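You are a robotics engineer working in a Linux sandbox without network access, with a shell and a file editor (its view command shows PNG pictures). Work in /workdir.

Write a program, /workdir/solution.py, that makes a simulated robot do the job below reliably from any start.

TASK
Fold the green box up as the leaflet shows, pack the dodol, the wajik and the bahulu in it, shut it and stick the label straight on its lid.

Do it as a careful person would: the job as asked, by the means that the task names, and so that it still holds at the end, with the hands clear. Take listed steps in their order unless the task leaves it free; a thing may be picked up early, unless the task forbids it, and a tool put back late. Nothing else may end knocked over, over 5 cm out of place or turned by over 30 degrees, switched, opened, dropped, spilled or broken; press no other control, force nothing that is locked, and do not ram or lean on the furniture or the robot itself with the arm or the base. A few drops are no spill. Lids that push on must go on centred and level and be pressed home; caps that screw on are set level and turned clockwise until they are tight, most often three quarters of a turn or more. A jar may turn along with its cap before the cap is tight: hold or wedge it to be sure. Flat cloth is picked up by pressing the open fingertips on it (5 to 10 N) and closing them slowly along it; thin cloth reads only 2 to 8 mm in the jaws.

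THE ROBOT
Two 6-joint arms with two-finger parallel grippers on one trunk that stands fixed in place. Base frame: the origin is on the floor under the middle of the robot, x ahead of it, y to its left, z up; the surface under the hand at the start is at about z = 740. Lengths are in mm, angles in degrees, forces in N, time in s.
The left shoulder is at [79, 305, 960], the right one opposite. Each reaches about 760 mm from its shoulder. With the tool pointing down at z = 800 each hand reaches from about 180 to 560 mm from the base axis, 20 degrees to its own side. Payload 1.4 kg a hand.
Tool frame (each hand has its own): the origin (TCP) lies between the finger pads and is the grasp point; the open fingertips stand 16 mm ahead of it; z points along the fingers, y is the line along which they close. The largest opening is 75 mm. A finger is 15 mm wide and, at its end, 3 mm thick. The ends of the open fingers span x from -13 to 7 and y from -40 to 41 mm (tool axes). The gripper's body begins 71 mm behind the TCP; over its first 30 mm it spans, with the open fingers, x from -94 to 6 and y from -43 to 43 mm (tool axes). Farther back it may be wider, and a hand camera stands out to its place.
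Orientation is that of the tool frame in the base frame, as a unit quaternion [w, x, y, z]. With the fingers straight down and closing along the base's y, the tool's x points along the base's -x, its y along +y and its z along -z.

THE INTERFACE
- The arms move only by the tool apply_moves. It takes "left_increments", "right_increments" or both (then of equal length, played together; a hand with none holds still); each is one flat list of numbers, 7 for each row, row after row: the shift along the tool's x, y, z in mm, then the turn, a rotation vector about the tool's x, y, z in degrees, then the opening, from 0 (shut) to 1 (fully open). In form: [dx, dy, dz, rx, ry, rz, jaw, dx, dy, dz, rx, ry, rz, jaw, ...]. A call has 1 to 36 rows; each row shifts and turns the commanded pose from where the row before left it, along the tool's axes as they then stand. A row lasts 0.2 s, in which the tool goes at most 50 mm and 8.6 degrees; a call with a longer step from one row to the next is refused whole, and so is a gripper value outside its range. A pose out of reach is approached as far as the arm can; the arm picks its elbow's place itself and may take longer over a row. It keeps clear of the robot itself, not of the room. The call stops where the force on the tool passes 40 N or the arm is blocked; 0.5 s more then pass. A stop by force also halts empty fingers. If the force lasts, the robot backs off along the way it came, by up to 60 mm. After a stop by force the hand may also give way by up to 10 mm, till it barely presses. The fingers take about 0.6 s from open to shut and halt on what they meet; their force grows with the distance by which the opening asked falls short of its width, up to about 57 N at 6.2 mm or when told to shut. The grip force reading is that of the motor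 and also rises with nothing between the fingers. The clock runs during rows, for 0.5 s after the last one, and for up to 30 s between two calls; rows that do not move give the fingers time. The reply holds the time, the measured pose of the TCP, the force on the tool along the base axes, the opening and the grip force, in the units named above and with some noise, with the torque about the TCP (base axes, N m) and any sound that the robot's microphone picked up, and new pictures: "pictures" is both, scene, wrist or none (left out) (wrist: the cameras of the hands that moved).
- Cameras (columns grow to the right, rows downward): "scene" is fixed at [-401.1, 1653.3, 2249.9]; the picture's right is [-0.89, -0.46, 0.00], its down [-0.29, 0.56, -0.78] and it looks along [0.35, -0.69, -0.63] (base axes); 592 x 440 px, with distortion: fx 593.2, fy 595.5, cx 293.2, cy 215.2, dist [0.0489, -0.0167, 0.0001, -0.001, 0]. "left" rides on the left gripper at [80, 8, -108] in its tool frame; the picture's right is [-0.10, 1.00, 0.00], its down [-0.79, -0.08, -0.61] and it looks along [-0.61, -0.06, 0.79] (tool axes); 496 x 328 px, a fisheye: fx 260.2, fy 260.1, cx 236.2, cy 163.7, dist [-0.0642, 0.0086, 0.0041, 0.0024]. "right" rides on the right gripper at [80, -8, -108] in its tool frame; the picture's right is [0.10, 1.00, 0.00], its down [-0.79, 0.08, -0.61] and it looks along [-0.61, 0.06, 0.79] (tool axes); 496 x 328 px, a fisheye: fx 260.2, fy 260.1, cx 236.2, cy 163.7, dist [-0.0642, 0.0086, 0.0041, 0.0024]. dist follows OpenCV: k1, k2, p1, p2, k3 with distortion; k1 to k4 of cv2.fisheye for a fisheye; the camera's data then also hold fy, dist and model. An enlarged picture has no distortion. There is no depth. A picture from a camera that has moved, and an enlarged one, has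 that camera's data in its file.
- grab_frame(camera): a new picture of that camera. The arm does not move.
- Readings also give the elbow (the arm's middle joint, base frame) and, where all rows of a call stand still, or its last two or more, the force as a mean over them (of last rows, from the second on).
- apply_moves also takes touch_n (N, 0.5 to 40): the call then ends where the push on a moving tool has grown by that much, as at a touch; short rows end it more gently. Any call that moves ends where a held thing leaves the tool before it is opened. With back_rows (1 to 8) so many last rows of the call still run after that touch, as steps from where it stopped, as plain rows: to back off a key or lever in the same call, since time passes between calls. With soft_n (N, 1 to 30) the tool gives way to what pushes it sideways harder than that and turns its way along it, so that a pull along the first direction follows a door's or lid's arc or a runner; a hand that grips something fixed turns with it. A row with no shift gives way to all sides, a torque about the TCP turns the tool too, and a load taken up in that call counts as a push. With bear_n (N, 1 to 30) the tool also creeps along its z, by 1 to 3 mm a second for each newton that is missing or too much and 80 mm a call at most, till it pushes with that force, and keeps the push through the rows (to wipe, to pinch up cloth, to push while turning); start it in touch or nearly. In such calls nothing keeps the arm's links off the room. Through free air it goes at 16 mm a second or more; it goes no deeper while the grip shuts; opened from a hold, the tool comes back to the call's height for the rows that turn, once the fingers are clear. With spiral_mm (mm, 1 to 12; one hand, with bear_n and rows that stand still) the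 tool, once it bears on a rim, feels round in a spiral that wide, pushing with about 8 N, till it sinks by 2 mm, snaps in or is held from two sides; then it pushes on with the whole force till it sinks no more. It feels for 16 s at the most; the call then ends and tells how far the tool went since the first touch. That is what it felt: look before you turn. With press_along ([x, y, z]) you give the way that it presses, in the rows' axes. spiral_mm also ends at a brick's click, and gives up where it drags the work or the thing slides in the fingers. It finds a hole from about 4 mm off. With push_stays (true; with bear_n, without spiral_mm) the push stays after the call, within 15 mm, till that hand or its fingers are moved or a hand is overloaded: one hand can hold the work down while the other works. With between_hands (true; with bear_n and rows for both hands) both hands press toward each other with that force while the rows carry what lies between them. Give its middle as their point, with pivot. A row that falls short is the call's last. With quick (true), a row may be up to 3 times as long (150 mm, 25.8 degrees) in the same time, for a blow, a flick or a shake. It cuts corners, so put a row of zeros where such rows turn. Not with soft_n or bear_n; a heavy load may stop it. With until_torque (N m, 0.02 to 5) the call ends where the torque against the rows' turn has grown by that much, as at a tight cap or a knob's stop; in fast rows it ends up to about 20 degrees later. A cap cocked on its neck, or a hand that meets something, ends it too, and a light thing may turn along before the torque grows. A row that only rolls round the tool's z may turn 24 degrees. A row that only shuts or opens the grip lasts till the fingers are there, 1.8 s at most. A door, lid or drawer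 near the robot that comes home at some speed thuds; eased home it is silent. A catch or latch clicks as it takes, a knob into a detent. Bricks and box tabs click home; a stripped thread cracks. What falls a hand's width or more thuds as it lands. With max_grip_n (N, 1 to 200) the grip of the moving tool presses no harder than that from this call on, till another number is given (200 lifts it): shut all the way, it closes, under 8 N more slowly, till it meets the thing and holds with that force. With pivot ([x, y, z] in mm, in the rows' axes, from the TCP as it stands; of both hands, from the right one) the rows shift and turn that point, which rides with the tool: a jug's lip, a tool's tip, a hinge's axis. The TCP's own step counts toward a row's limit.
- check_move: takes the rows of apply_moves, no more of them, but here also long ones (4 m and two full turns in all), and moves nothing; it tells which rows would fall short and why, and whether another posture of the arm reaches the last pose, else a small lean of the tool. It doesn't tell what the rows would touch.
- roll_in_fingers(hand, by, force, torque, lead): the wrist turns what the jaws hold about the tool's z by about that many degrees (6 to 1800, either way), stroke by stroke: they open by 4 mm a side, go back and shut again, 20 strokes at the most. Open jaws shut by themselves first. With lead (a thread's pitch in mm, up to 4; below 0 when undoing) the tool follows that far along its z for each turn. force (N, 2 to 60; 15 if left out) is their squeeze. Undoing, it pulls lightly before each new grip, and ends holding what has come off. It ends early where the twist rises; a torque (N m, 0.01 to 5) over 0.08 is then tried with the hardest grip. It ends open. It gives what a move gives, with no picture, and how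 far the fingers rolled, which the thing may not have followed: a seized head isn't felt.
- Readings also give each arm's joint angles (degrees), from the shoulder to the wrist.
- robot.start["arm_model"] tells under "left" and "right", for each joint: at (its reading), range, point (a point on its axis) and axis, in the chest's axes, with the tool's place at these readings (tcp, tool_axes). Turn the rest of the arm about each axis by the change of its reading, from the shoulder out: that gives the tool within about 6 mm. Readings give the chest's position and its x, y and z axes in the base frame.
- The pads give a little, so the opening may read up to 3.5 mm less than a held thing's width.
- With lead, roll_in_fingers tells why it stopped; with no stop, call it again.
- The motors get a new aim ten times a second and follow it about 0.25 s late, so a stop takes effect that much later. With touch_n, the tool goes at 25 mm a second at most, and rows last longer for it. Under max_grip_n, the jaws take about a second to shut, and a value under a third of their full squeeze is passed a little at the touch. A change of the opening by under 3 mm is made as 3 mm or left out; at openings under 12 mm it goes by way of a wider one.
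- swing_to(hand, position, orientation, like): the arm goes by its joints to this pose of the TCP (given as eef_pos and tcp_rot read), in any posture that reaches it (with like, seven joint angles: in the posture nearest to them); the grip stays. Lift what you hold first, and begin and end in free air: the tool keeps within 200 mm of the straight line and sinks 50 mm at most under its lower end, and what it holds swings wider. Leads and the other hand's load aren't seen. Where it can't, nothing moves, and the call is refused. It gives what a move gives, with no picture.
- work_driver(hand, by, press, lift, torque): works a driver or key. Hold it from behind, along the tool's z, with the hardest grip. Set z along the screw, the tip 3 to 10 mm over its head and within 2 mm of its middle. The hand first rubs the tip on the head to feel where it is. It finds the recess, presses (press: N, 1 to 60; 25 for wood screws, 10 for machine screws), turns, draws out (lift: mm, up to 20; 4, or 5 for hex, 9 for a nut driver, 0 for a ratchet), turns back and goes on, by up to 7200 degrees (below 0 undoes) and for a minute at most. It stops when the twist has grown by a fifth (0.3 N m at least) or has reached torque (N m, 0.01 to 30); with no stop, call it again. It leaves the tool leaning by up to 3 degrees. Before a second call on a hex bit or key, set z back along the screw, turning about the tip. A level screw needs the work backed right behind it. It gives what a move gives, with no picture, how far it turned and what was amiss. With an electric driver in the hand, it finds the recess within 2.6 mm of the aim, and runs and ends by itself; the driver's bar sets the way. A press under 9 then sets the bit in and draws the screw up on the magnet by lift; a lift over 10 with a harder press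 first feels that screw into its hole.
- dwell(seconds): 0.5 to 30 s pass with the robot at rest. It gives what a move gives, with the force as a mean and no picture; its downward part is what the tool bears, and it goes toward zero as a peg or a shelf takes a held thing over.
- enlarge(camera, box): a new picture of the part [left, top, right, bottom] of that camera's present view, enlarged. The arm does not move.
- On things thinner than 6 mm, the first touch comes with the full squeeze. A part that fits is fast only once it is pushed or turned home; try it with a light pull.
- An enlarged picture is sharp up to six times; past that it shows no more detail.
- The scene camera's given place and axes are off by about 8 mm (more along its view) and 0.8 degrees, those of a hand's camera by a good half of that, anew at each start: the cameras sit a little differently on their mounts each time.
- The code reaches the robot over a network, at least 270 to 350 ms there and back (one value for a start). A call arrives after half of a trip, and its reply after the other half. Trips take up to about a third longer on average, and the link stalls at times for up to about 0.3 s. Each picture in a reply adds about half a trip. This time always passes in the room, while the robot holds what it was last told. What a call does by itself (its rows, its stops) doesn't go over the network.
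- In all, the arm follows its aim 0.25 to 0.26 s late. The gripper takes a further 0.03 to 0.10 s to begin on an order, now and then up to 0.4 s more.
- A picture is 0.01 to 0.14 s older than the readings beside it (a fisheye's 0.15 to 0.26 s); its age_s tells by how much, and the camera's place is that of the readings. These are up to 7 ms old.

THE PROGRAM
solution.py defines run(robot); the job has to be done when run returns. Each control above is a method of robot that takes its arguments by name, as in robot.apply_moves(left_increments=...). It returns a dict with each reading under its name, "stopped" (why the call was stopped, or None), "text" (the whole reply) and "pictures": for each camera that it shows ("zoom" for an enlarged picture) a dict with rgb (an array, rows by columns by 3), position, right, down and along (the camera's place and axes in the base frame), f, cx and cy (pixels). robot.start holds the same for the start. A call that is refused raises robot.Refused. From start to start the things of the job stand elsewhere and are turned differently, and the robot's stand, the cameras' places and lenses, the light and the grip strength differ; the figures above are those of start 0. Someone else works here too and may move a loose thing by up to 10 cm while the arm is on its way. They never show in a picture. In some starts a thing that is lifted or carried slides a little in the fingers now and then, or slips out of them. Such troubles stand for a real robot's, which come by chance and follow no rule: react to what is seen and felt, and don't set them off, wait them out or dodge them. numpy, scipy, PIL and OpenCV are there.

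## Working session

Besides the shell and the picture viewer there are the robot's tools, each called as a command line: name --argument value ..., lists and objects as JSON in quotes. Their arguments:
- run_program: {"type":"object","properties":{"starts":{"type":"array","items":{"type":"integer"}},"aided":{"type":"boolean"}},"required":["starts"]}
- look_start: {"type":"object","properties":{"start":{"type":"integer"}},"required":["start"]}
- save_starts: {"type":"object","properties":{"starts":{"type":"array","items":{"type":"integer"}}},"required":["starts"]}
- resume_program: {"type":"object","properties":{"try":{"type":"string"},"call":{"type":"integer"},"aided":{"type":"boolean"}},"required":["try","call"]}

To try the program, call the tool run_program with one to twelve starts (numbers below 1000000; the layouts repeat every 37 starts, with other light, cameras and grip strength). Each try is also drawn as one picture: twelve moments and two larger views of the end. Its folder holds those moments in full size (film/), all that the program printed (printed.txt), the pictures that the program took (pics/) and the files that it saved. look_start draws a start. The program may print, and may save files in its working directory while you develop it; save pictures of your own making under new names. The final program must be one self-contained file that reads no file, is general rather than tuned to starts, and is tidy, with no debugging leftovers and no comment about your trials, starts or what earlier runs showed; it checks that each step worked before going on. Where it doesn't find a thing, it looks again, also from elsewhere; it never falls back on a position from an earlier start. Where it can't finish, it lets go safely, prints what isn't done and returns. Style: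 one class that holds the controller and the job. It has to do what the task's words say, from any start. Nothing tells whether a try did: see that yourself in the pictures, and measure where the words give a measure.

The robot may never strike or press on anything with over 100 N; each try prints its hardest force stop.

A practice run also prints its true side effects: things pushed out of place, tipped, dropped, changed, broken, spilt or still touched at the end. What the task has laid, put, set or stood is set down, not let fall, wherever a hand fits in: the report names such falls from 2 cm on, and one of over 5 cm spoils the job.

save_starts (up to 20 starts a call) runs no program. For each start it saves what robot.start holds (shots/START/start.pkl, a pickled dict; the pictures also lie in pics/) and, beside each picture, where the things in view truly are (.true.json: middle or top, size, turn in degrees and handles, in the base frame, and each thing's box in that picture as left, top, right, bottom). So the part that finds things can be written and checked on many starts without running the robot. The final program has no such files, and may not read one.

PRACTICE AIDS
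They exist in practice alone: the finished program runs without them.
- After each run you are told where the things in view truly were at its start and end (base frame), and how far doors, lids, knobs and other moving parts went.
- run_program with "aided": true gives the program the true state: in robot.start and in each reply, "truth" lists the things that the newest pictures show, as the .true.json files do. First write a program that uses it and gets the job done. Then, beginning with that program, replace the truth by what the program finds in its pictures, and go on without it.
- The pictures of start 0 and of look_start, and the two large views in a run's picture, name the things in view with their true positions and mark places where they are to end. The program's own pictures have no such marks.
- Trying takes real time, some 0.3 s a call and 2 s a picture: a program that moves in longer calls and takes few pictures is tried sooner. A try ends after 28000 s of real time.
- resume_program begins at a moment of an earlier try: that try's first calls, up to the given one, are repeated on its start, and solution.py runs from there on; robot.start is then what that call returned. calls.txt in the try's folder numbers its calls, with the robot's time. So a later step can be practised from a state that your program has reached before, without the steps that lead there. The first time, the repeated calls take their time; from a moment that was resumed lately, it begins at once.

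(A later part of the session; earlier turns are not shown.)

```bash
cd /workdir && python3 - <<'E'
def edit(f,*pairs):
    s=open('/workdir/src/'+f).read()
    for a,b in pairs:
        if isinstance(a,tuple):
            i=s.index(a[0]); j=s.index(a[1],i) if a[1] else len(s); s=s[:i]+b+s[j:]
        else:
            assert a in s,(f,a); s=s.replace(a,b)
    open('/workdir/src/'+f,'w').write(s)
open('/workdir/ed.py','w').write('''def edit(f,*pairs):
    f='/workdir/'+(f if '/' in f else 'src/'+f); s=open(f).read()
    for a,b in pairs:
        if isinstance(a,tuple):
            i=s.index(a[0]); j=s.index(a[1],i) if a[1] else len(s); s=s[:i]+b+s[j:]
        else:
            assert a in s,(f,a); s=s.replace(a,b)
    open(f,'w').write(s)
''')
edit('01_const.py',
 ("= 0.04, 0.6, 15.0, 17.0","= 0.013, 0.6, 15.0, 10.0"),
 ("HOLD, LEVER_PRESS, PINCH_PRESS, TWIST = 27.0, 19.0, 7.5, 800.0\nFLAP_TIME, WALL_TIME = 14, 24",
  "HOLD, LEVER_PRESS, FLIP_PRESS, PINCH_PRESS, SWEET_GRIP, TWIST = 15.0, 19.0, 1.5, 3.5, 4.0, 450.0\nFLAP_TIME, WALL_TIME = 12, 18\n"
  "# Grips on a sweet: how far the hand leans along it, and how far from its middle it is taken.\n"
  "GRIP_LEANS, GRIP_OFFSETS = (0, 14, -14, 28, -28, 42, -42, 55, -55), (0, 13, -13, 26, -26)\n"
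  "# How far from the label's middle the fingertips are when they hold it, and the lid's middle and top when it is shut.\n"
  "LABEL_GRIP, LID = 23.0, np.array([0, 1.8, WALL + 2 * HALF_CARD])"))
edit('10_arm.py',
 ("        self.things = {}\n","        self.things = {}\n        self.packed = {}\n"),
 ("a.jaw, a.load = self.reply[h + \"_grip_width\"], 0","a.jaw, a.load, a.white = self.reply[h + \"_grip_width\"], 0, None"),
 ("return a.q + DEAD_BAND * a.sense + a.push * (SOFTNESS + GIVE), a.jaw","return a.q + DEAD_BAND * a.sense + a.push * (SOFTNESS + GIVE), 0 if a.load else a.jaw"),
 (("    def lack(self","    def wait(self"),'''    def send(self, orders, **options):
        """Plays rows of joint angles and openings. A flap that shifts in the fingers halts a call, which is then taken up again."""
        count, aims, done = max(map(len, orders.values())), {}, 0
        for h, order in orders.items():
            a, (q, jaws) = self.arms[h], zip(*order, *order[-1:] * (count - len(order)))
            aims[h] = self.chain(a, np.clip(q, a.range[:, 0] + 0.4, a.range[:, 1] - 0.4))[0], jaws
        while done < count:
            rows, reached = {h: [] for h in aims}, []
            while done < count:
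                steps = {h: six(shift(0, 0, TIP) @ inv(self.arms[h].told) @ aims[h][0][done] @ shift(0, 0, -TIP)) for h in aims}
                n = 1 + int(max(max(norm(step[:3]) / 8.5, norm(step[3:]) / 49) for step in steps.values()))
                if len(reached) + n > 36:
                    break
                for h, (poses, jaws) in aims.items():
                    parts = motion(steps[h] * np.arange(n + 1)[:, None] / n)
                    rows[h] += [[*d[3:], *d[:3], jaws[done] / OPEN] for d in six(inv(parts[:-1]) @ parts[1:])]
                    self.arms[h].told = poses[done]
                reached, done = reached + [done] * n, done + 1
            self.reply = self.robot.apply_moves(**{h + "_increments": np.ravel(r).tolist() for h, r in rows.items()}, **options)
            fault = self.reply["stopped"] or next((k + str(v) for k, v in self.reply.items() if "out of reach" in k), "")
            row = re.search(r"row (\\d+).*held thing left", fault)
            if row and not any(self.arms[h].load for h in aims) and self.spend("halts"):
                done = reached[min(int(row[1]), len(reached)) - 1]
                for h in aims:
                    self.arms[h].told = self.read_pose(h)
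            elif fault:
                for h in aims:
                    self.resync(h)
                raise Snag("the arm stopped: " + fault)

'''),
 (' and self.spend("halts")',''),
 ("done = reached[min(int(row[1]), len(reached)) - 1]","done = min(reached[min(int(row[1]), len(reached) - 1)], count - 1)"))
edit('00_head.py',("from contextlib","import re\nfrom contextlib"))
edit('15_room.py',
 ('''        """The panels of the box that stand off the table, as slabs (pose, low corner, high corner)."""
        return {name: (place @ fold, np.r_[panel.outline.min(0), 0], np.r_[panel.outline.max(0), 2 * HALF_CARD])
                for (name, panel), fold in zip(self.panels.items(), self.folded(angles).values())
                if (panel.outline @ fold[2, :2]).max() + fold[2, 3] > 8}''',
  '''        """The panels that stand off the table and the sweets in the box, as slabs (pose, low corner, high corner)."""
        return {**{name: (place @ fold, np.r_[panel.outline.min(0), 0], np.r_[panel.outline.max(0), 2 * HALF_CARD])
                   for (name, panel), fold in zip(self.panels.items(), self.folded(angles).values())
                   if (panel.outline @ fold[2, :2]).max() + fold[2, 3] > 8},
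                **{name: block(place @ spot, SWEET) for name, spot in self.packed.items()}}'''))
edit('01_const.py',("def box_distance(",'''def block(place, size):
    return place, size * (-0.5, -0.5, 0), size * (0.5, 0.5, 1)


def box_distance('''))
edit('20_vision.py',
 (("    def shoot(self","    def eye(self"),'''    def shoot(self, h):
        """A new view of a hand's camera. The things that it shows are noted."""
        self.reply = {**self.reply, **self.robot.grab_frame(camera=h)}
        view = self.prepare(h, self.reply["pictures"][h])
        view.found = {} if self.arms[h].white is None else self.notice(view)
        return view

    def prepare(self, h, camera):
        """A picture with what the fitting needs: where the arms are in it, and the part that they leave free."""
        rgb = cv2.GaussianBlur(camera["rgb"].astype(np.float32), (0, 0), 0.6)
        view = SimpleNamespace(hand=h, camera=camera, rgb=rgb, green=rgb[..., 1] - rgb[..., 0], light=rgb.mean(2),
                               q=self.joints(h), free=np.ones(rgb.shape[:2], np.uint8))
        view.balls = carry(inv(self.eye(view)), np.vstack([self.true_balls(k, self.joints(k), self.width(k)) for k in HANDS]))
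        for centre, radius, pixel in zip(view.balls, np.tile(self.radii, 2), project(camera, view.balls)):
            if norm(centre) > 40 and centre[2] > 0:
                size = camera["f"] * np.arcsin(min(0.99, (radius + 3) / norm(centre))) + 3
                cv2.circle(view.free, tuple(pixel.astype(int)), int(size), 0, -1)
        return view

'''),
 (("    def arm_balls(","    def find_edges("),""),
 ("poses, self.arm_balls(view, eye))]","poses, (carry(eye, view.balls), np.tile(self.radii, 2)))]"),
 (("    def top_view(","    def spot_box("),""),
 ("* self.free_pixels(view)","* view.free"),
 ('''        """Looks at the flat blank from postures that differ widely."""
        a, n = self.arms[h], 3000''','''        """Looks at the flat blank from postures that differ widely. Returns the views."""
        a, n, views = self.arms[h], 3000, []'''),
 ('''                self.travel(h, goals[nearest], OPEN)
                self.look(h)
''','''                self.travel(h, goals[nearest], OPEN)
                views.append(self.shoot(h))
                self.look(h, views[-1])
        return views
'''),
 ('''        """Finds out how the creases stand that a step should have brought to these angles."""
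''','''        """Finds out how the creases stand that a step should have brought to these angles."""
        after = {name: angle for name, angle in after.items() if name in self.panels}
'''),
 ("self.unsure.update({**dict.fromkeys(disturbed, 7.0), **dict.fromkeys(after, 12.0)})\n        names = [name for name in after if \"top\" not in name]",
  "names = [name for name in after if \"top\" not in name]\n        self.unsure.update({**dict.fromkeys(disturbed, 7.0), **dict.fromkeys(after, 3.0), **dict.fromkeys(names, 12.0)})"),
 ("self.unsure.update(dict.fromkeys(after, 12.0))","self.unsure.update(dict.fromkeys(names, 12.0))"))
edit('25_things.py',
 ('''                self.things[name] = far, place
        return found
''','''                self.note(name, place, far)
        return {name: place for name, (_, place, *_) in found.items()}

    def note(self, name, place, far=999):
        """Keeps a thing's pose, and from how far it was seen. A sweet may be in the box; with no pose it is in the hand."""
        for known in (self.things, self.obstacles, self.packed):
            known.pop(name, None)
        if place is None:
            return
        local = inv(self.box) @ place
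        if name in SWEETS and self.angles["left outer"] > 60 and (abs(local[:2, 3]) < (80, 40)).all():
            self.packed[name] = shift(0, 0, 2 * HALF_CARD) @ local
        else:
            self.things[name] = far, place
            self.obstacles[name] = block(place, {"feeder": FEEDER + 4, "label": np.r_[LABEL, 1]}.get(name, SWEET))

    def view_of(self, h, place, size, far):
        """Takes a hand's camera to where it sees a block whole, as nearly from above as it can."""
        goals, ways = self.vantages(h, place[:3, 3], far, 1500, 42, 0.38)
        corners = carry(inv(self.box) @ place, np.transpose(choices((-0.6, 0, 0.6), (-0.6, 0, 0.6), (0, 1))) * size)
        eyes = goals @ self.arms[h].mount
        ways += 150 * (1 - unit(eyes[:, :3, 3] - place[:3, 3])[:, 2]) + self.random.uniform(0, 40, len(ways))
        for k in np.argsort(ways)[:60]:
            if self.in_sight(h, goals[k], corners, list(self.folded().values())).mean() > 0.95 - 0.3 * (size[0] > 150):
                with suppress(Snag):
                    self.reach(h, goals[k], OPEN)
                    return self.shoot(h)
        return None

    def seek(self, name):
        """Looks at a thing from close by. If it isn't there, looks in the box and all over the table."""
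        spots = [(x, y) for y in (320, 120, 480, -100) for x in (self.table_edge + 130, self.table_edge + 340)]
        spots, home = [(x, y if name in SWEETS else -y) for x, y in spots], "left" if name in SWEETS else "right"
        for attempt in range(24):
            key = name if name in self.things or name in SWEETS else "feeder"
            place = self.things.get(key, (0, None))[1]
            if place is not None and attempt % 3 < 2:
                h = home if place[1, 3] * SIDE[home] > -60 else OTHER[home]
                if key == "label":
                    place = place @ shift(0, 42, -FEEDER[2])
                view = self.view_of(h, place, SWEET if name in SWEETS else FEEDER, (210, 290) if name in SWEETS else (270, 350))
            elif name in SWEETS and self.angles["left outer"] > 60 and attempt % 6 in (0, 2):
                view = self.view_of(home, self.box, np.array([160, 80, 0]), (230, 300))
            else:
                spots.append(spots.pop(0))
                view = self.view_of(home, planar(*spots[-1], 0), np.array([200, 200, 0]), (340, 430))
            if view and name in view.found and norm(self.eye(view)[:3, 3] - view.found[name][:3, 3]) < 380:
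                self.note(name, view.found[name], 300)
                return view.found[name]
        raise Snag(f"the {name} can't be found")
'''),
 ("Returns their names.","Returns their poses."))
edit('20_vision.py',
 (("    def vantages(","        q, spare = self.motor_angles(h, goals)"),'''    def vantages(self, h, target, far=(190, 290), count=500, tilt=32, high=0.27):
        """Free poses in which a hand's camera looks down on a point, and how far the arm has to go for each."""
        a = self.arms[h]
        turns = (spin(self.random.uniform(-tilt, tilt, (count, 3)) * (1, 1, 0), 1.0)
                 @ spin(Z, self.random.uniform(-180, 180, count)) @ spin(Y, 180))
        goals = placed(turns, target, carry(a.mount, unit((0, -high, 1)) * self.random.uniform(*far, (count, 1))))
'''),
 (("    def insight(","        rays = points - eye[:3, 3]\n        across"),'''    def in_sight(self, h, goal, points, poses):
        """Which points (box frame) the camera of an open hand would see from a pose."""
        eye = inv(self.box) @ goal @ self.arms[h].mount
        local = carry(inv(eye), points)
        seen = (abs(project(self.robot.start["pictures"][h], local) - (248, 150)) < (230, 140)).all(1) & (local[:, 2] > 0)
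        hand = self.hand_balls(h, inv(self.box) @ goal, OPEN), self.radii[:len(self.hand)]
        seen[seen] = ~self.hidden(eye[:3, 3], points[seen], poses, hand)
        return seen

    def insight(self, h, goal, names):
        """How well a hand's camera would see, from a pose, the worst of some creases and the box as a whole."""
        eye = inv(self.box) @ goal @ self.arms[h].mount
        points, outward, up, usable, poses = self.edge_points(eye[:3, 3], {})
        usable[usable] = self.in_sight(h, goal, points[usable], poses)
'''),
 ("        rays = points - eye[:3, 3]\n        across = unit(np.cross(np.cross(up, outward), rays)) / norm(rays)[:, None]",
  "        ways = points - eye[:3, 3]\n        across = unit(np.cross(np.cross(up, outward), ways)) / norm(ways)[:, None]"),
 ('''        rays = points - eye
        length = norm(rays)''','''        sights = points - eye
        length = norm(sights)'''),("rays @ place[:3, :3]","sights @ place[:3, :3]"),("(rays / length[:, None])","(sights / length[:, None])"))
E
```

```text
(no output)
```

```bash
cd /workdir && python3 - <<'E'
from ed import edit
edit('30_plan.py',
 ("held=held, holders=None, variety=2 + 4 * held, disturbs=(),","held=held, holders=None, variety=2 + 4 * held,\n                            after={}, disturbs=(), needs=(), spots=None, hold=HOLD,"),
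 ("            grips = [(0, tilt, jaw) for","            spots = step.spots or spots\n            grips = [(0, tilt, jaw) for"),
 ("forces=np.array([0 * Z, (4 - HOLD) * Z])","forces=np.array([0 * Z, -step.hold * Z])"),
 ("twists = np.maximum(twists - 8 * step.holders.jaws[:, 0], 0)","twists = np.maximum(twists - 4 * step.holders.jaws[:, 0], 0)"),
 ("twists / 45 +","twists / 25 +"),
 ('''        """The best way to do a step with the box at a place, or None."""
        jobs = []
''','''        """The best way to do a step with the box at a place, or None. One of the steps that it needs must be possible too."""
        jobs = []
'''),
 ('''            jobs += found
        return min(''','''            jobs += found
        if jobs and step.needs and not any(self.arrange(later, place, margin + 3) for later in step.needs):
            return None
        return min('''),
 ("        return best\n\n    # ----","        return np.minimum(best, np.max([self.prospects(later, places) for later in step.needs], 0)) if step.needs else best\n\n    # ----"),
 (("    def begin(self","    def end(self"),'''    def begin(self, job):
        """Brings a hand to its step, with a last look at the box from where it is done."""
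        h, planned, angles = job.hand, self.box, dict(self.angles)
        self.reach(h, planned @ job.step.goals[job.index, 0], job.step.jaws[job.index, 0], job.body)
        view = self.shoot(h)
        fit = self.look(h, view=view)
        job.place = self.eye(view) @ inv(fit.eye) if fit else self.box
        if (norm(carry(job.place, self.edges.points) - carry(planned, self.edges.points)).max() > 25
                or any(abs(self.angles[name] - angles[name]) > 10 for name in job.step.after)):
            raise Snag("the box is not as it was")
        self.touched, job.slip, job.holding = True, np.eye(4), False

    def hold(self, job):
        """Presses the box to the table with the other hand."""
        holder = job.holder
        above, goal = self.box @ holder.step.goals[holder.index]
        self.travel(holder.hand, above, holder.step.jaws[holder.index, 0])
        self.move({holder.hand: [shift(0, 0, 7) @ goal, to(goal, force=-3 * Z, at=holder.step.at[holder.index, 1], rows=2),
                                 to(force=-job.step.hold * Z, rows=2)]}, 15)
        job.holding = True

    def play(self, job, phase, **options):
        """Does one phase of a step. The holder pushes back, and a pinching hand keeps the box from turning about it."""
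        ways = [dict(way, goal=job.place @ way["goal"][job.index] @ job.slip, force=job.place[:3, :3] @ way["force"],
                     at=np.broadcast_to(way["at"], (len(way["goal"]), 3))[job.index]) for way in job.step.phases[phase]]
        plans = {job.hand: ways}
        if job.holding:
            spot = self.arms[job.holder.hand].goal[:3, 3]
            for way in ways if "pinch" in job.step.phases else ():
                way["twist"] = 0.75 * np.cross(spot - way["goal"][:3, 3], way["force"])[2]
            plans[job.holder.hand] = [to(force=-job.step.hold * Z - row[1][:3] * (0.5, 0.5, 0))
                                      for row in self.expand(job.hand, ways, 14)]
        self.move(plans, 14, **options)

    def bend(self, job):
        """Plays the phases that bend creases, holding where told, and lets go."""
        for phase, seconds in job.step.holds.items():
            self.play(job, phase)
            if seconds:
                self.settle(job.hand, within=2.5)
                self.wait(seconds)
        self.play(job, "leave")
        self.end(job)

'''),
 ("        if job.holder:\n            h = job.holder.hand\n            self.move({h: [to(force=0 * Z, rows=2), shift(0, 0, 40) @ self.arms[h].goal]})",
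  "        if job.holding:\n            h = job.holder.hand\n            self.move({h: [to(force=0 * Z, rows=2), shift(0, 0, 40) @ self.arms[h].goal]})"),
 ("            a = self.arms[h]\n            self.move({h: to(force=0 * Z, jaw=max(self.width(h), 30), rows=3)}, max_grip_n=200)",
  "            a = self.arms[h]\n            if a.load:\n                continue\n            self.move({h: to(force=0 * Z, jaw=max(self.width(h), 30), rows=3)}, max_grip_n=200)"),
 ("floor[..., 0].min(-1) - self.table_edge + 25, weight - self.table_edge - 60]","floor[..., 0].min(-1) - self.table_edge - 5, weight - self.table_edge - 80]"),
 ("aims = np.array([next(iter(step.after)) for step in steps])","aims = np.array([next(iter(step.after), step.title) for step in steps])"))
edit('40_fold.py',
 ('return {name: angle / 2, name.replace("inner", "top"): angle / 2} if "inner" in name else {name: angle}',
  'top = angle ** 3 / 180 ** 2 / 2\n        return {name: angle - top, name.replace("inner", "top"): top} if "inner" in name else {name: angle}'),
 (("        def tip_up(rest, before):","        else:\n            slant"),'''        if rest < angle - 22:
            depth = min(depth, length * sin(rest))
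            stages = np.linspace(rest, angle, 2 + int((angle - rest) / 11))[:-1]
            spans = depth / np.tan(np.radians(stages + 90 - angle))
            wide = min(spans[0] + 28, OPEN)
            ways = [at_edge(rest, deep, wide, 12) for deep in (-22, depth)]
            ways += [at_edge(a, depth, min(span + 4, wide - 8), -1.5, force=-FLIP_PRESS * Z, rows=2) for a, span in zip(stages, spans)]
'''),
 ('''            ways.append(at_edge(angle, depth, 0, rows=3))
        return''','''        ways += [at_edge(angle, depth, 0, rows=3), to(force=-PINCH_PRESS * Z * (not held), rows=2)]
        return'''),
 ("angle=90.0, depth=30.0):","angle=90.0, depth=30.0, held=False):"),
 ('inv(frame) @ ways[-1]["goal"]','inv(frame) @ ways[-2]["goal"]'),
 ("if self.width(job.hand) > 7:","if not 0.8 < self.width(job.hand) < 6:"),
 ('angles(*here)["tuck"], 34)','angles(*here)["tuck"], 34, True)'),
 ("        self.begin(job)\n        self.bend(job)","        self.begin(job)\n        self.hold(job)\n        self.bend(job)"),
 ("        self.begin(job)\n        self.pinch(job)\n        self.bend(job)","        self.begin(job)\n        self.hold(job)\n        self.pinch(job)\n        self.bend(job)"),
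 ('        self.begin(job)\n        for phase in ("over"','        self.begin(job)\n        self.hold(job)\n        for phase in ("over"'),
 ("first=start[1:] + over[:6], second=over[6:8], third=over[8:],","over=start[1:] + over,"),
 ("dict(first=0, second=0, third=seconds), {name: after}","dict(over=seconds), {name: after}"),
 ("dict(routes, first=(0, (58, -87, slope)), second=(12, (86, -119, slope)))","dict(routes, over=(10, (58, -87, slope), (86, -119, slope)))"),
 ('''dict(first=(0, (100, -58, (slope + high) / 2)), second=(0, (126, -62, high)),
                                                       third=(WALL_TIME, (149, -70, high))))''','''dict(over=(WALL_TIME, (100, -58, (slope + high) / 2), (126, -62, high), (143, -68, high))))'''),
 ("rests, 7) for t in","rests, PINCH_PRESS) for t in"),
 ("first=over[:3], second=over[3:5], third=over[5:], leave=","over=over, leave="),
 ("dict(first=0, second=0, third=4), {outer: rest}","dict(over=4), {outer: rest}"),
 ("force=frame[:3, 2] * force * (1","force=frame[:3, 2] * force * 0.4 * (1"),
 ('self.flap_steps("front", 79, 150, WALL_TIME)','self.flap_steps("front", 79, 142, WALL_TIME)'),
 ('self.flap_steps("tuck", 76, 152, FLAP_TIME)','self.flap_steps("tuck", 70, 140, FLAP_TIME)'),
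 ('" wing", 82, 152, FLAP_TIME','" wing", 82, 150, FLAP_TIME'),
 ("step.seconds = 14 * (top < 40)","step.seconds = 10 * (top < 40)"),
 ("        if job.step.seconds:\n            self.wait(job.step.seconds)\n        self.play(job, \"back\")","        if job.step.seconds:\n            self.settle(job.hand, times=1, within=4)\n            self.wait(job.step.seconds)\n        self.play(job, \"back\")"))
E
cat > src/50_pack.py <<'E'

    # ---------------------------------------------------------------- packing

    def sweet_step(self, title, name, places, costs, jaws, grips=None):
        """A hand comes down to a sweet at one of some places (box frame), changes its opening and goes up again."""
        leans, offsets = choices(GRIP_LEANS, GRIP_OFFSETS)
        k, grip = choices(range(len(places)), range(len(leans)) if grips is None else grips)
        lean = leans[grip]
        goals = places[k] @ placed(spin(Z, 90) @ spin(Y, 180 + lean), np.c_[0 * lean, offsets[grip], 3 + 0 * lean],
                                   np.c_[6.3 * np.sign(lean), 0 * lean, 0 * lean])
        lift = shift(0, 0, 85 if title == "put" else 55)
        step = self.step(f"{title} the {name}", self.put, costs[k] + abs(lean) / 4 + abs(offsets[grip]) / 3, (name,),
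                         above=[to(lift @ goals, jaw=jaws[0])], near=[to(shift(0, 0, 24) @ goals, step=25)], down=[to(goals, step=8)],
                         jaw=[to(jaw=jaws[1], rows=2)], up=[to(shift(0, 0, 24) @ goals, step=12), to(lift @ goals, step=25)])
        step.grips, step.name = grip, name
        return step

    def takes(self, name, askew=False):
        """The jobs that take a sweet off the table, the best first. Askew, the fingers turn it as they close."""
        yaw, roll = choices((0, 16, -16, 32, -32), (0, 9, -9)) if askew else np.zeros((2, 1))
        turns = pose(spin(Z, yaw) @ spin(Y, roll), np.outer(abs(roll) / 2.6, Z))
        places = inv(self.box) @ self.things[name][1] @ np.vstack([turns, pose(spin(Z, 180)) @ turns])
        step = self.sweet_step("take", name, places, np.tile(abs(yaw) / 2 + abs(roll), 2), (OPEN if askew else 68, SWEET[0]))
        return sorted((job for h in HANDS for job in self.variants(step, h, self.box, 0, 90)), key=lambda job: job.cost)

    def take(self, job):
        """Takes a sweet with a light grip, after a last look at it from above."""
        h, name = job.hand, job.step.name
        planned, job.slip, job.holding = self.things[name][1], np.eye(4), False
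        self.reach(h, self.box @ job.step.goals[job.index, 0], job.step.jaws[job.index, 0], job.body)
        view = self.shoot(h)
        seen = view.found.get(name)
        if seen is None and self.sweet_at(view, name, carry(planned, np.outer((-34, -27, 27, 34), Y) + SWEET * Z)).sum() > 1:
            seen = planned
        if seen is None or norm(seen[:3, 3] - planned[:3, 3]) > 20:
            raise Snag(f"the {name} is not where it was")
        turn = wrap(2 * (heading(seen) - heading(planned))) / 2
        job.place = planar(*seen[:2, 3], heading(planned) + turn) @ inv(planned) @ self.box
        for phase in ("near", "down"):
            self.play(job, phase)
            self.settle(h)
        self.arms[h].load = 30
        self.play(job, "jaw", max_grip_n=SWEET_GRIP)
        self.note(name, None)
        self.check_grip(h, name)
        self.play(job, "up")
        self.check_grip(h, name)

    def check_grip(self, h, name):
        if not SWEET[0] - 8 < self.width(h) < SWEET[0] + 5:
            self.arms[h].load = 0
            raise Snag(f"the {name} is not in the fingers")

    def sweet_at(self, view, name, points):
        """Whether a view shows a sweet's wrapper at each of some points."""
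        return sample(np.float32(self.wrappers(view)[name]), project(view.camera, carry(inv(self.eye(view)), points)), 0) > 0.5

    def slipped(self, job, view):
        """How far the sweet has slid along itself in the fingers, from where its nearer end is seen."""
        h, step = job.hand, job.step
        sweet = self.where(h) @ inv(step.goals[job.index, 2]) @ step.places[job.index]
        way = np.sign(carry(inv(sweet), self.eye(view)[:3, 3])[1])
        offs = np.arange(-18.0, 19)
        height = SWEET[2] * (abs(carry(inv(sweet), self.eye(view)[:3, 3])[1]) < SWEET[1] / 2)
        seen = self.sweet_at(view, step.name, carry(sweet, np.outer(way * (SWEET[1] / 2 + offs), Y) + height * Z))
        return sweet[:3, 1] * way * (offs[seen].max() + 0.5 if seen.any() else 0)

    def put(self, job):
        """Sets down the sweet that a hand carries."""
        h, a = job.hand, self.arms[job.hand]
        self.begin(job)
        self.check_grip(h, job.step.name)
        job.place = shift(-self.slipped(job, self.shoot(h)) * (1, 1, 0)) @ job.place
        self.play(job, "near")
        self.settle(h)
        self.check_grip(h, job.step.name)
        self.play(job, "down")
        self.move({h: to(force=-1.5 * Z, rows=2)})
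        self.note(job.step.name, job.place @ job.step.places[job.index] @ shift(0, 0, -job.step.places[job.index, 2, 3]))
        a.load = 0
        self.play(job, "jaw")
        self.play(job, "up")

    def put_step(self, name, places, costs, takes):
        """The step that sets a sweet down at one of some places, with the grips by which it can be taken."""
        places = np.vstack([places, places @ pose(spin(Z, 180))])
        grips = sorted({job.step.grips[job.index] for job in takes})
        step = self.sweet_step("put", name, places, np.tile(costs, 2), (SWEET[0], SWEET[0] + 9), grips)
        step.places = np.repeat(places, len(grips), 0)
        for h in HANDS:
            step.gaps[h][~np.isin(step.grips, [job.step.grips[job.index] for job in takes if job.hand == h])] = -1
        return step

    def free_spots(self):
        """Poses (box frame) on the free table near the left arm, and their costs."""
        x, y, yaw = choices(np.arange(self.table_edge + 80, 520, 45), range(120, 500, 45), range(0, 180, 45))
        places = planar(x, y, yaw)
        blocks = [*self.obstacles.values(), *self.box_slabs().values(), block(self.box, np.array([200, 110, 3]))]
        room = np.min([box_distance(carry(inv(frame), places[:, :3, 3] + 30 * Z), low - 200 * Z, high) for frame, low, high in blocks], 0)
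        costs = abs(np.hypot(x - 60, y - 300) - 360) / 10 - np.minimum(room, 130) / 4
        best = np.argsort(costs + 999 * (room < 55))[:16]
        return inv(self.box) @ places[best], costs[best]

    def shift_sweet(self, take, put):
        """Takes a sweet and sets it down. If that fails with it still held, sets it down on the table."""
        try:
            self.take(take)
            put.step.run(put)
        except Snag as snag:
            if self.arms[take.hand].load:
                with suppress(Snag):
                    self.check_grip(take.hand, take.step.name)
            self.recover(snag)
            self.inspect(take.hand, {})
            for step in (put.step, self.put_step(take.step.name, *self.free_spots(), [take])) * 2:
                step.gaps[take.hand][step.grips != take.step.grips[take.index]], step.gaps[OTHER[take.hand]][:] = -1, -1
                job = self.arms[take.hand].load and self.arrange(step, self.box)
                with suppress(Snag):
                    job and self.put(job)

    def spread_step(self, x):
        """Shut fingers go down between the sweets and open, to make room for one more."""
        y, flip, lean = choices((4, 14, -6), (1, -1), (0, 12, -12, 24, -24))
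        goals = placed(spin(Z, 90 * flip) @ spin(Y, 180 + lean), np.c_[x + 0 * y, y, 8 + 0 * y],
                       np.c_[6.3 * np.sign(lean) - 4, 0 * y, 0 * y])
        return self.step("make room", self.play_all, abs(lean) / 4 + abs(y - 4), tuple(SWEETS), above=[to(shift(0, 0, 80) @ goals, jaw=OPEN)],
                         near=[to(jaw=0, rows=3), to(shift(0, 0, 22) @ goals, step=25)], down=[to(goals, step=8)],
                         spread=[to(jaw=jaw, rows=2) for jaw in (20, 32, 44, 56)] + [to(jaw=40, rows=2), to(shift(0, 0, 80) @ goals)])

    def play_all(self, job):
        self.begin(job)
        for phase in list(job.step.phases)[1:]:
            self.play(job, phase, max_grip_n=200)
            if phase == "near":
                self.settle(job.hand)

    def pack(self, name):
        """One try at bringing a sweet into the box, or a step toward it."""
        if self.packed:
            self.view_of("left", self.box, np.array([160, 80, 0]), (230, 300))
        xs = np.arange(-34.0, 35)
        ends = [carry(spot, np.outer((-42, 0, 42), Y))[:, 0] for other, spot in self.packed.items() if other != name]
        room = np.min([abs(xs[:, None] - end).min(1) - SWEET[0] / 2 for end in ends] or [99 - xs], 0)
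        x, room = xs[room.argmax()], room.max()
        if 6 < room < 30 and self.failures.get("make room", 0) < 3:
            self.advance([(0, self.spread_step(x))])
            return
        self.seek(name)
        if name in self.packed:
            return
        takes = self.takes(name)
        slot = planar(x, 3, 0, 2 * HALF_CARD + SWEET[2] * (room < 26))
        step = takes and self.put_step(name, slot[None], np.zeros(1), takes)
        if not step or max(step.gaps[h].max() for h in HANDS) <= 0:
            takes = takes or self.takes(name, askew=True)
            if not takes:
                self.obstacles[name] = block(self.things[name][1], np.array([170, 170, 200]))
                step = self.spread_step(0)
                return self.advance([(0, step)], move=True)
            step = self.put_step(name, *self.free_spots(), takes[:6])
        put = self.arrange(step, self.box)
        if not put:
            return self.advance([(0, step)], move=True)
        self.shift_sweet(next(job for job in takes if job.hand == put.hand and job.step.grips[job.index] == step.grips[put.index]), put)
        self.seek(name)

    # ---------------------------------------------------------------- shutting

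    def shut_step(self, tilt):
        """The rear finger swings the lid over; the front one bends the tuck in behind the front wall."""
        spot, flip, lean = choices((0, 30, -30, 55, -55), (1, -1), (0, 14, -14, 28, -28))
        x, start = X * flip[:, None], self.angles["lid"]
        turns = spin(X, tilt) @ aimed(-Z * cos(lean[:, None]) + x * sin(lean[:, None]), x)
        across, down = spin(X, tilt) @ Y, spin(X, tilt) @ -Z

        def at(lid, radius, tuck=None, clear=0, up=0, press=1.0, **more):
            angles = {"lid": lid, "tuck": tuck or self.angles["tuck"]}
            frames = self.folded(angles)
            along, normal = frames["lid"][:3, 1], frames["tuck"][:3, 2]
            corner = carry(frames["lid"], self.panels["tuck"].hinge * Y + HALF_CARD * Y)
            rear = corner + radius * (down if along @ across > 0 else -along)
            jaw = (rear - corner) @ normal / (across @ normal) if tuck else OPEN
            tip = np.c_[-6.3 * np.sign(lean), np.sign(turns[:, 1, 1]) * jaw / 2, 0 * lean]
            return to(placed(turns, rear + across * clear + Z * up + X * spot[:, None], tip), jaw=jaw, at=tip, angles=angles,
                      force=frames["lid"][:3, 2] * press, **more)

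        def radius(lid):
            return np.interp(lid, (-45, 30), (22, 42))

        first = min(start, 40)
        step = self.step(
            "shut the lid", self.shut, abs(lean) / 4 + abs(spot) / 12 + abs(tilt - 14) / 3, ("lid", "tuck"), True,
            above=[at(first, radius(first), None, 8, 70, 0)],
            over=[at(first, radius(first), None, 8, 0, 0)] + [at(lid, radius(lid)) for lid in np.linspace(first, 44, 2 + int((44 - first) / 13))],
            tuck=[at(46, 42, 100, rows=3), at(48, 42, 118, rows=3)],
            down=[at(lid, 42, tuck, rows=2) for lid, tuck in ((54, 118), (60, 118), (66, 116), (71, 110))],
            home=[at(73, 38, rows=3), at(82, 28, rows=2), at(90, 22, press=3, rows=2), at(90, 22, press=14, rows=3), to(rows=2)],
            leave=[at(90, 22, press=0, rows=2), at(90, 22, None, 0, 60, 0)])
        step.after, step.disturbs, step.hold = {"lid": 90}, ["tuck"], 10.0
        return step

    def shut(self, job):
        self.begin(job)
        self.hold(job)
        for phase in ("over", "tuck", "down", "home", "leave"):
            self.play(job, phase, max_grip_n=200)
            if phase == "tuck":
                self.settle(job.hand)
        self.end(job)

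    def press_step(self, title, points, force):
        """Shut fingertips press straight down on some points, one after the other."""
        turns, tilts = uprights()
        ways = []
        for point in points:
            ways += [to(pose(turns, point + 9 * Z), force=0 * Z, rows=2), to(pose(turns, point), force=-2 * Z),
                     to(force=-force * Z, rows=2), to(rows=2), to(pose(turns, point + 9 * Z), force=0 * Z, rows=2)]
        return self.step(title, self.play_all, tilts / 3, tuple(self.panels), above=[to(pose(turns, points[0] + 70 * Z), jaw=OPEN)],
                         near=[to(jaw=0, rows=3), to(pose(turns, points[0] + 15 * Z))], press=ways,
                         leave=[to(pose(turns, points[-1] + 70 * Z))])

    # ---------------------------------------------------------------- labelling

    @staticmethod
    def label_grips(places):
        """Poses of a hand that holds the end of a label at some places; their slopes, and which finger is below."""
        k, slope, flip = choices(range(len(places)), (45, 35, 55, 65), (1, -1))
        turns = aimed(Y * cos(slope[:, None]) - Z * sin(slope[:, None]), X * flip[:, None])
        return places[k], pose(turns, -LABEL_GRIP * Y), slope, flip

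    def peel_step(self):
        """A hand pinches the end of the label that stands out from the feeder, and draws the label off."""
        places, grips, slopes, flips = self.label_grips((inv(self.box) @ self.things["label"][1])[None])
        step = self.step("peel the label", self.peel, abs(slopes - 40) / 2, ("label", "feeder"),
                         above=[to(places @ grips @ shift(0, 0, -60), jaw=44)], near=[to(places @ grips @ shift(0, 0, -25))],
                         on=[to(places @ grips)], pinch=[to(jaw=22, rows=2), to(places @ grips @ shift(0, 0, -1), jaw=0, rows=4)],
                         off=[to(places @ shift(0, -back, up) @ grips, step=6) for back, up in ((6, 8), (18, 30), (30, 85))])
        step.flips = flips
        return step

    def peel(self, job):
        h = job.hand
        job.place, job.slip, job.holding = self.box, np.eye(4), False
        self.reach(h, self.box @ job.step.goals[job.index, 0], job.step.jaws[job.index, 0], job.body)
        for phase in ("near", "on"):
            self.play(job, phase)
            self.settle(h)
        self.play(job, "pinch", max_grip_n=200)
        self.play(job, "off")

    def lay_step(self, peels, middle=LID):
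        """The label's free end is set on the lid and the rest lowered after it; the other hand holds it while the fingers leave."""
        places, grips, slopes, flips = self.label_grips(planar(*middle[:2], np.array([0, 180]), middle[2]))
        free = LABEL[1] / 2 + LABEL_GRIP

        def at(angle, up=0, back=0, jaw=0, **more):
            lifts = np.c_[0 * slopes, free * (1 - cos(angle)) - back + jaw / 2 * sin(slopes),
                          free * sin(angle) + up + (3 + jaw / 2) * cos(slopes)]
            return to(places @ shift(lifts) @ grips, jaw=jaw, **more)

        step = self.step("lay the label", self.lay, abs(slopes - 45) / 2, tuple(self.panels), True,
                         above=[at(slopes, 40)], near=[at(slopes, 12)],
                         down=[at(slopes * share, step=6) for share in (1, 0.75, 0.5, 0.25, 0)] + [to(force=-2 * Z, rows=2)],
                         leave=[at(0 * slopes, 1, 0, 20, force=0 * Z, rows=3), at(0 * slopes, 3, 34, 20, step=5), at(0 * slopes, 60, 50, 20)])
        step.spots, step.hold = [middle + (x, y, 0) for x in (0, 14, -14) for y in (-18, -6, 6, 18)], 7.0
        for h in HANDS:
            step.gaps[h][~np.isin(flips, [job.step.flips[job.index] for job in peels if job.hand == h])] = -1
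        step.flips = flips
        return step

    def lay(self, job):
        self.begin(job)
        self.play(job, "near")
        self.settle(job.hand)
        self.play(job, "down")
        self.hold(job)
        self.play(job, "leave")
        self.end(job)
E
python3 - <<'E'
import sys; sys.path.insert(0,'/workdir')
from ed import edit
edit('25_things.py',
 (("    def notice(self","        def best("),'''    def wrappers(self, view):
        """For each sweet, the pixels that have the colour of its wrapper."""
        red, green, blue = np.moveaxis(view.rgb / self.arms[view.hand].white, -1, 0)
        warm, hue = (red - blue > 0.26 * red + 0.02) & (red > green), (green - blue) / np.maximum(red - blue, 1e-3)
        return {name: warm & (hue > low) & (hue < high) for name, (low, high) in SWEETS.items()}

    def notice(self, view):
        """Notes the sweets, the feeder and the label that a view shows whole. Returns their poses."""
        red, green, blue = np.moveaxis(view.rgb / self.arms[view.hand].white, -1, 0)
        level, wrappers, found = np.percentile(np.minimum(red, blue), 85), self.wrappers(view), {}
        dark = (green < 0.45 * level) & (green < 1.2 * red + 0.02) & ~np.any(list(wrappers.values()), 0)

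'''),
 ('''        for name, (low, high) in SWEETS.items():
            best(name, warm & (hue > low) & (hue < high), (0, SWEET[2]), SWEET[:2])''','''        for name, mask in wrappers.items():
            best(name, mask, (0, SWEET[2]), SWEET[:2])'''))
edit('40_fold.py',
 (("    def advance(self",None),'''    def advance(self, steps, move=False):
        """Does the best of some steps that can be done. Where there is no good one, or if told to, it moves the box."""
        ranked = sorted(((rank + 3 * self.failures.get(step.title, 0), step) for rank, step in steps), key=lambda s: s[0])

        def first(steps):
            return next(filter(None, (self.arrange(step, self.box) for step in steps if not move)), None)

        safe = self.box_room(self.box[None])[0, -2:].min() > -20
        job = (safe and first(step for rank, step in ranked if rank < 10) or self.shift_for([step for rank, step in steps if rank < 10])
               or first(step for rank, step in ranked))
        if not job:
            raise Snag("no step can be done with the box where it is")
        before = dict(self.angles)
        try:
            job.step.run(job)
        except Snag as snag:
            self.recover(snag)
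        self.inspect(job.hand, job.step.after, job.step.disturbs)
        if hasattr(job, "way"):
            self.failures = {}
        elif all(abs(self.angles[name] - before[name]) < 3 for name in job.step.after):
            self.failures[job.step.title] = self.failures.get(job.step.title, 0) + 1
'''))
E
cat > src/60_work.py <<'E'

    # ---------------------------------------------------------------- the job

    def get_bearings(self):
        """Learns the errors of both arms from the flat blank, and finds the table's edge and the things."""
        views = [self.prepare(h, self.robot.start["pictures"][h]) for h in HANDS]
        for view in views:
            self.fit_mount(view)
            self.look(view.hand, view)
        for h in HANDS:
            self.park(OTHER[h])
            views += self.calibrate(h, 9)
            colours = np.vstack([view.rgb[::6, ::6].reshape(-1, 3) for view in views if view.hand == h])
            self.arms[h].white = np.median(colours[colours.min(1) > np.percentile(colours.min(1), 60)], 0)
        self.table_edge = self.find_table_edge(views)
        back = max(self.table_edge + 460, carry(self.box, self.edges.points)[:, 0].max())
        self.obstacles["leaflet"] = (planar(back, 0, 0) @ pose(spin(Y, 20)), np.array([0, -600, 0]), np.array([200, 600, 300]))
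        for view in views:
            self.notice(view)
        self.seek("label")
        for name in SWEETS:
            if name not in self.things:
                self.seek(name)
E
```

```text
(no output)
```

```bash
cd /workdir && ls && wc -l src/*.py ex/*.py sim/*.py
```

```text
an1.py
an10.py
an11.py
an12.py
an2.py
an3.py
an4.py
an5.py
an6.py
an7.py
an8.py
an9.py
an9.txt
blk.py
cal9.pkl
ck.sh
diag.py
dry.py
e1.py
e10.py
e11.py
e2.py
e3.py
e4.py
e5.py
e6.py
e7.py
e8.py
e9.py
ed.py
ex
lay.py
lib0.py
lib1.py
m1.py
m2.py
m3.py
m4.py
m5.py
m6.py
m6b.py
m7.py
m8.py
maps.py
maps2.py
mk.sh
mont.py
pics
runs
sh.sh
shots
sim
sm.sh
solution.py
src
start0
t1.py
t2.py
t3.py
t4.py
t5.py
v
vis0.py
vw.py
   157 src/00_head.py
   107 src/01_const.py
   223 src/10_arm.py
   145 src/15_room.py
   428 src/20_vision.py
   125 src/25_things.py
   277 src/30_plan.py
   376 src/40_fold.py
   278 src/50_pack.py
    23 src/60_work.py
     4 src/99_run.py
    58 ex/dev.py
   130 ex/x1.py
    53 ex/x2.py
    18 ex/x3.py
     8 sim/film.py
    24 sim/go.py
    22 sim/par.py
   188 sim/sim.py
  2644 total
```

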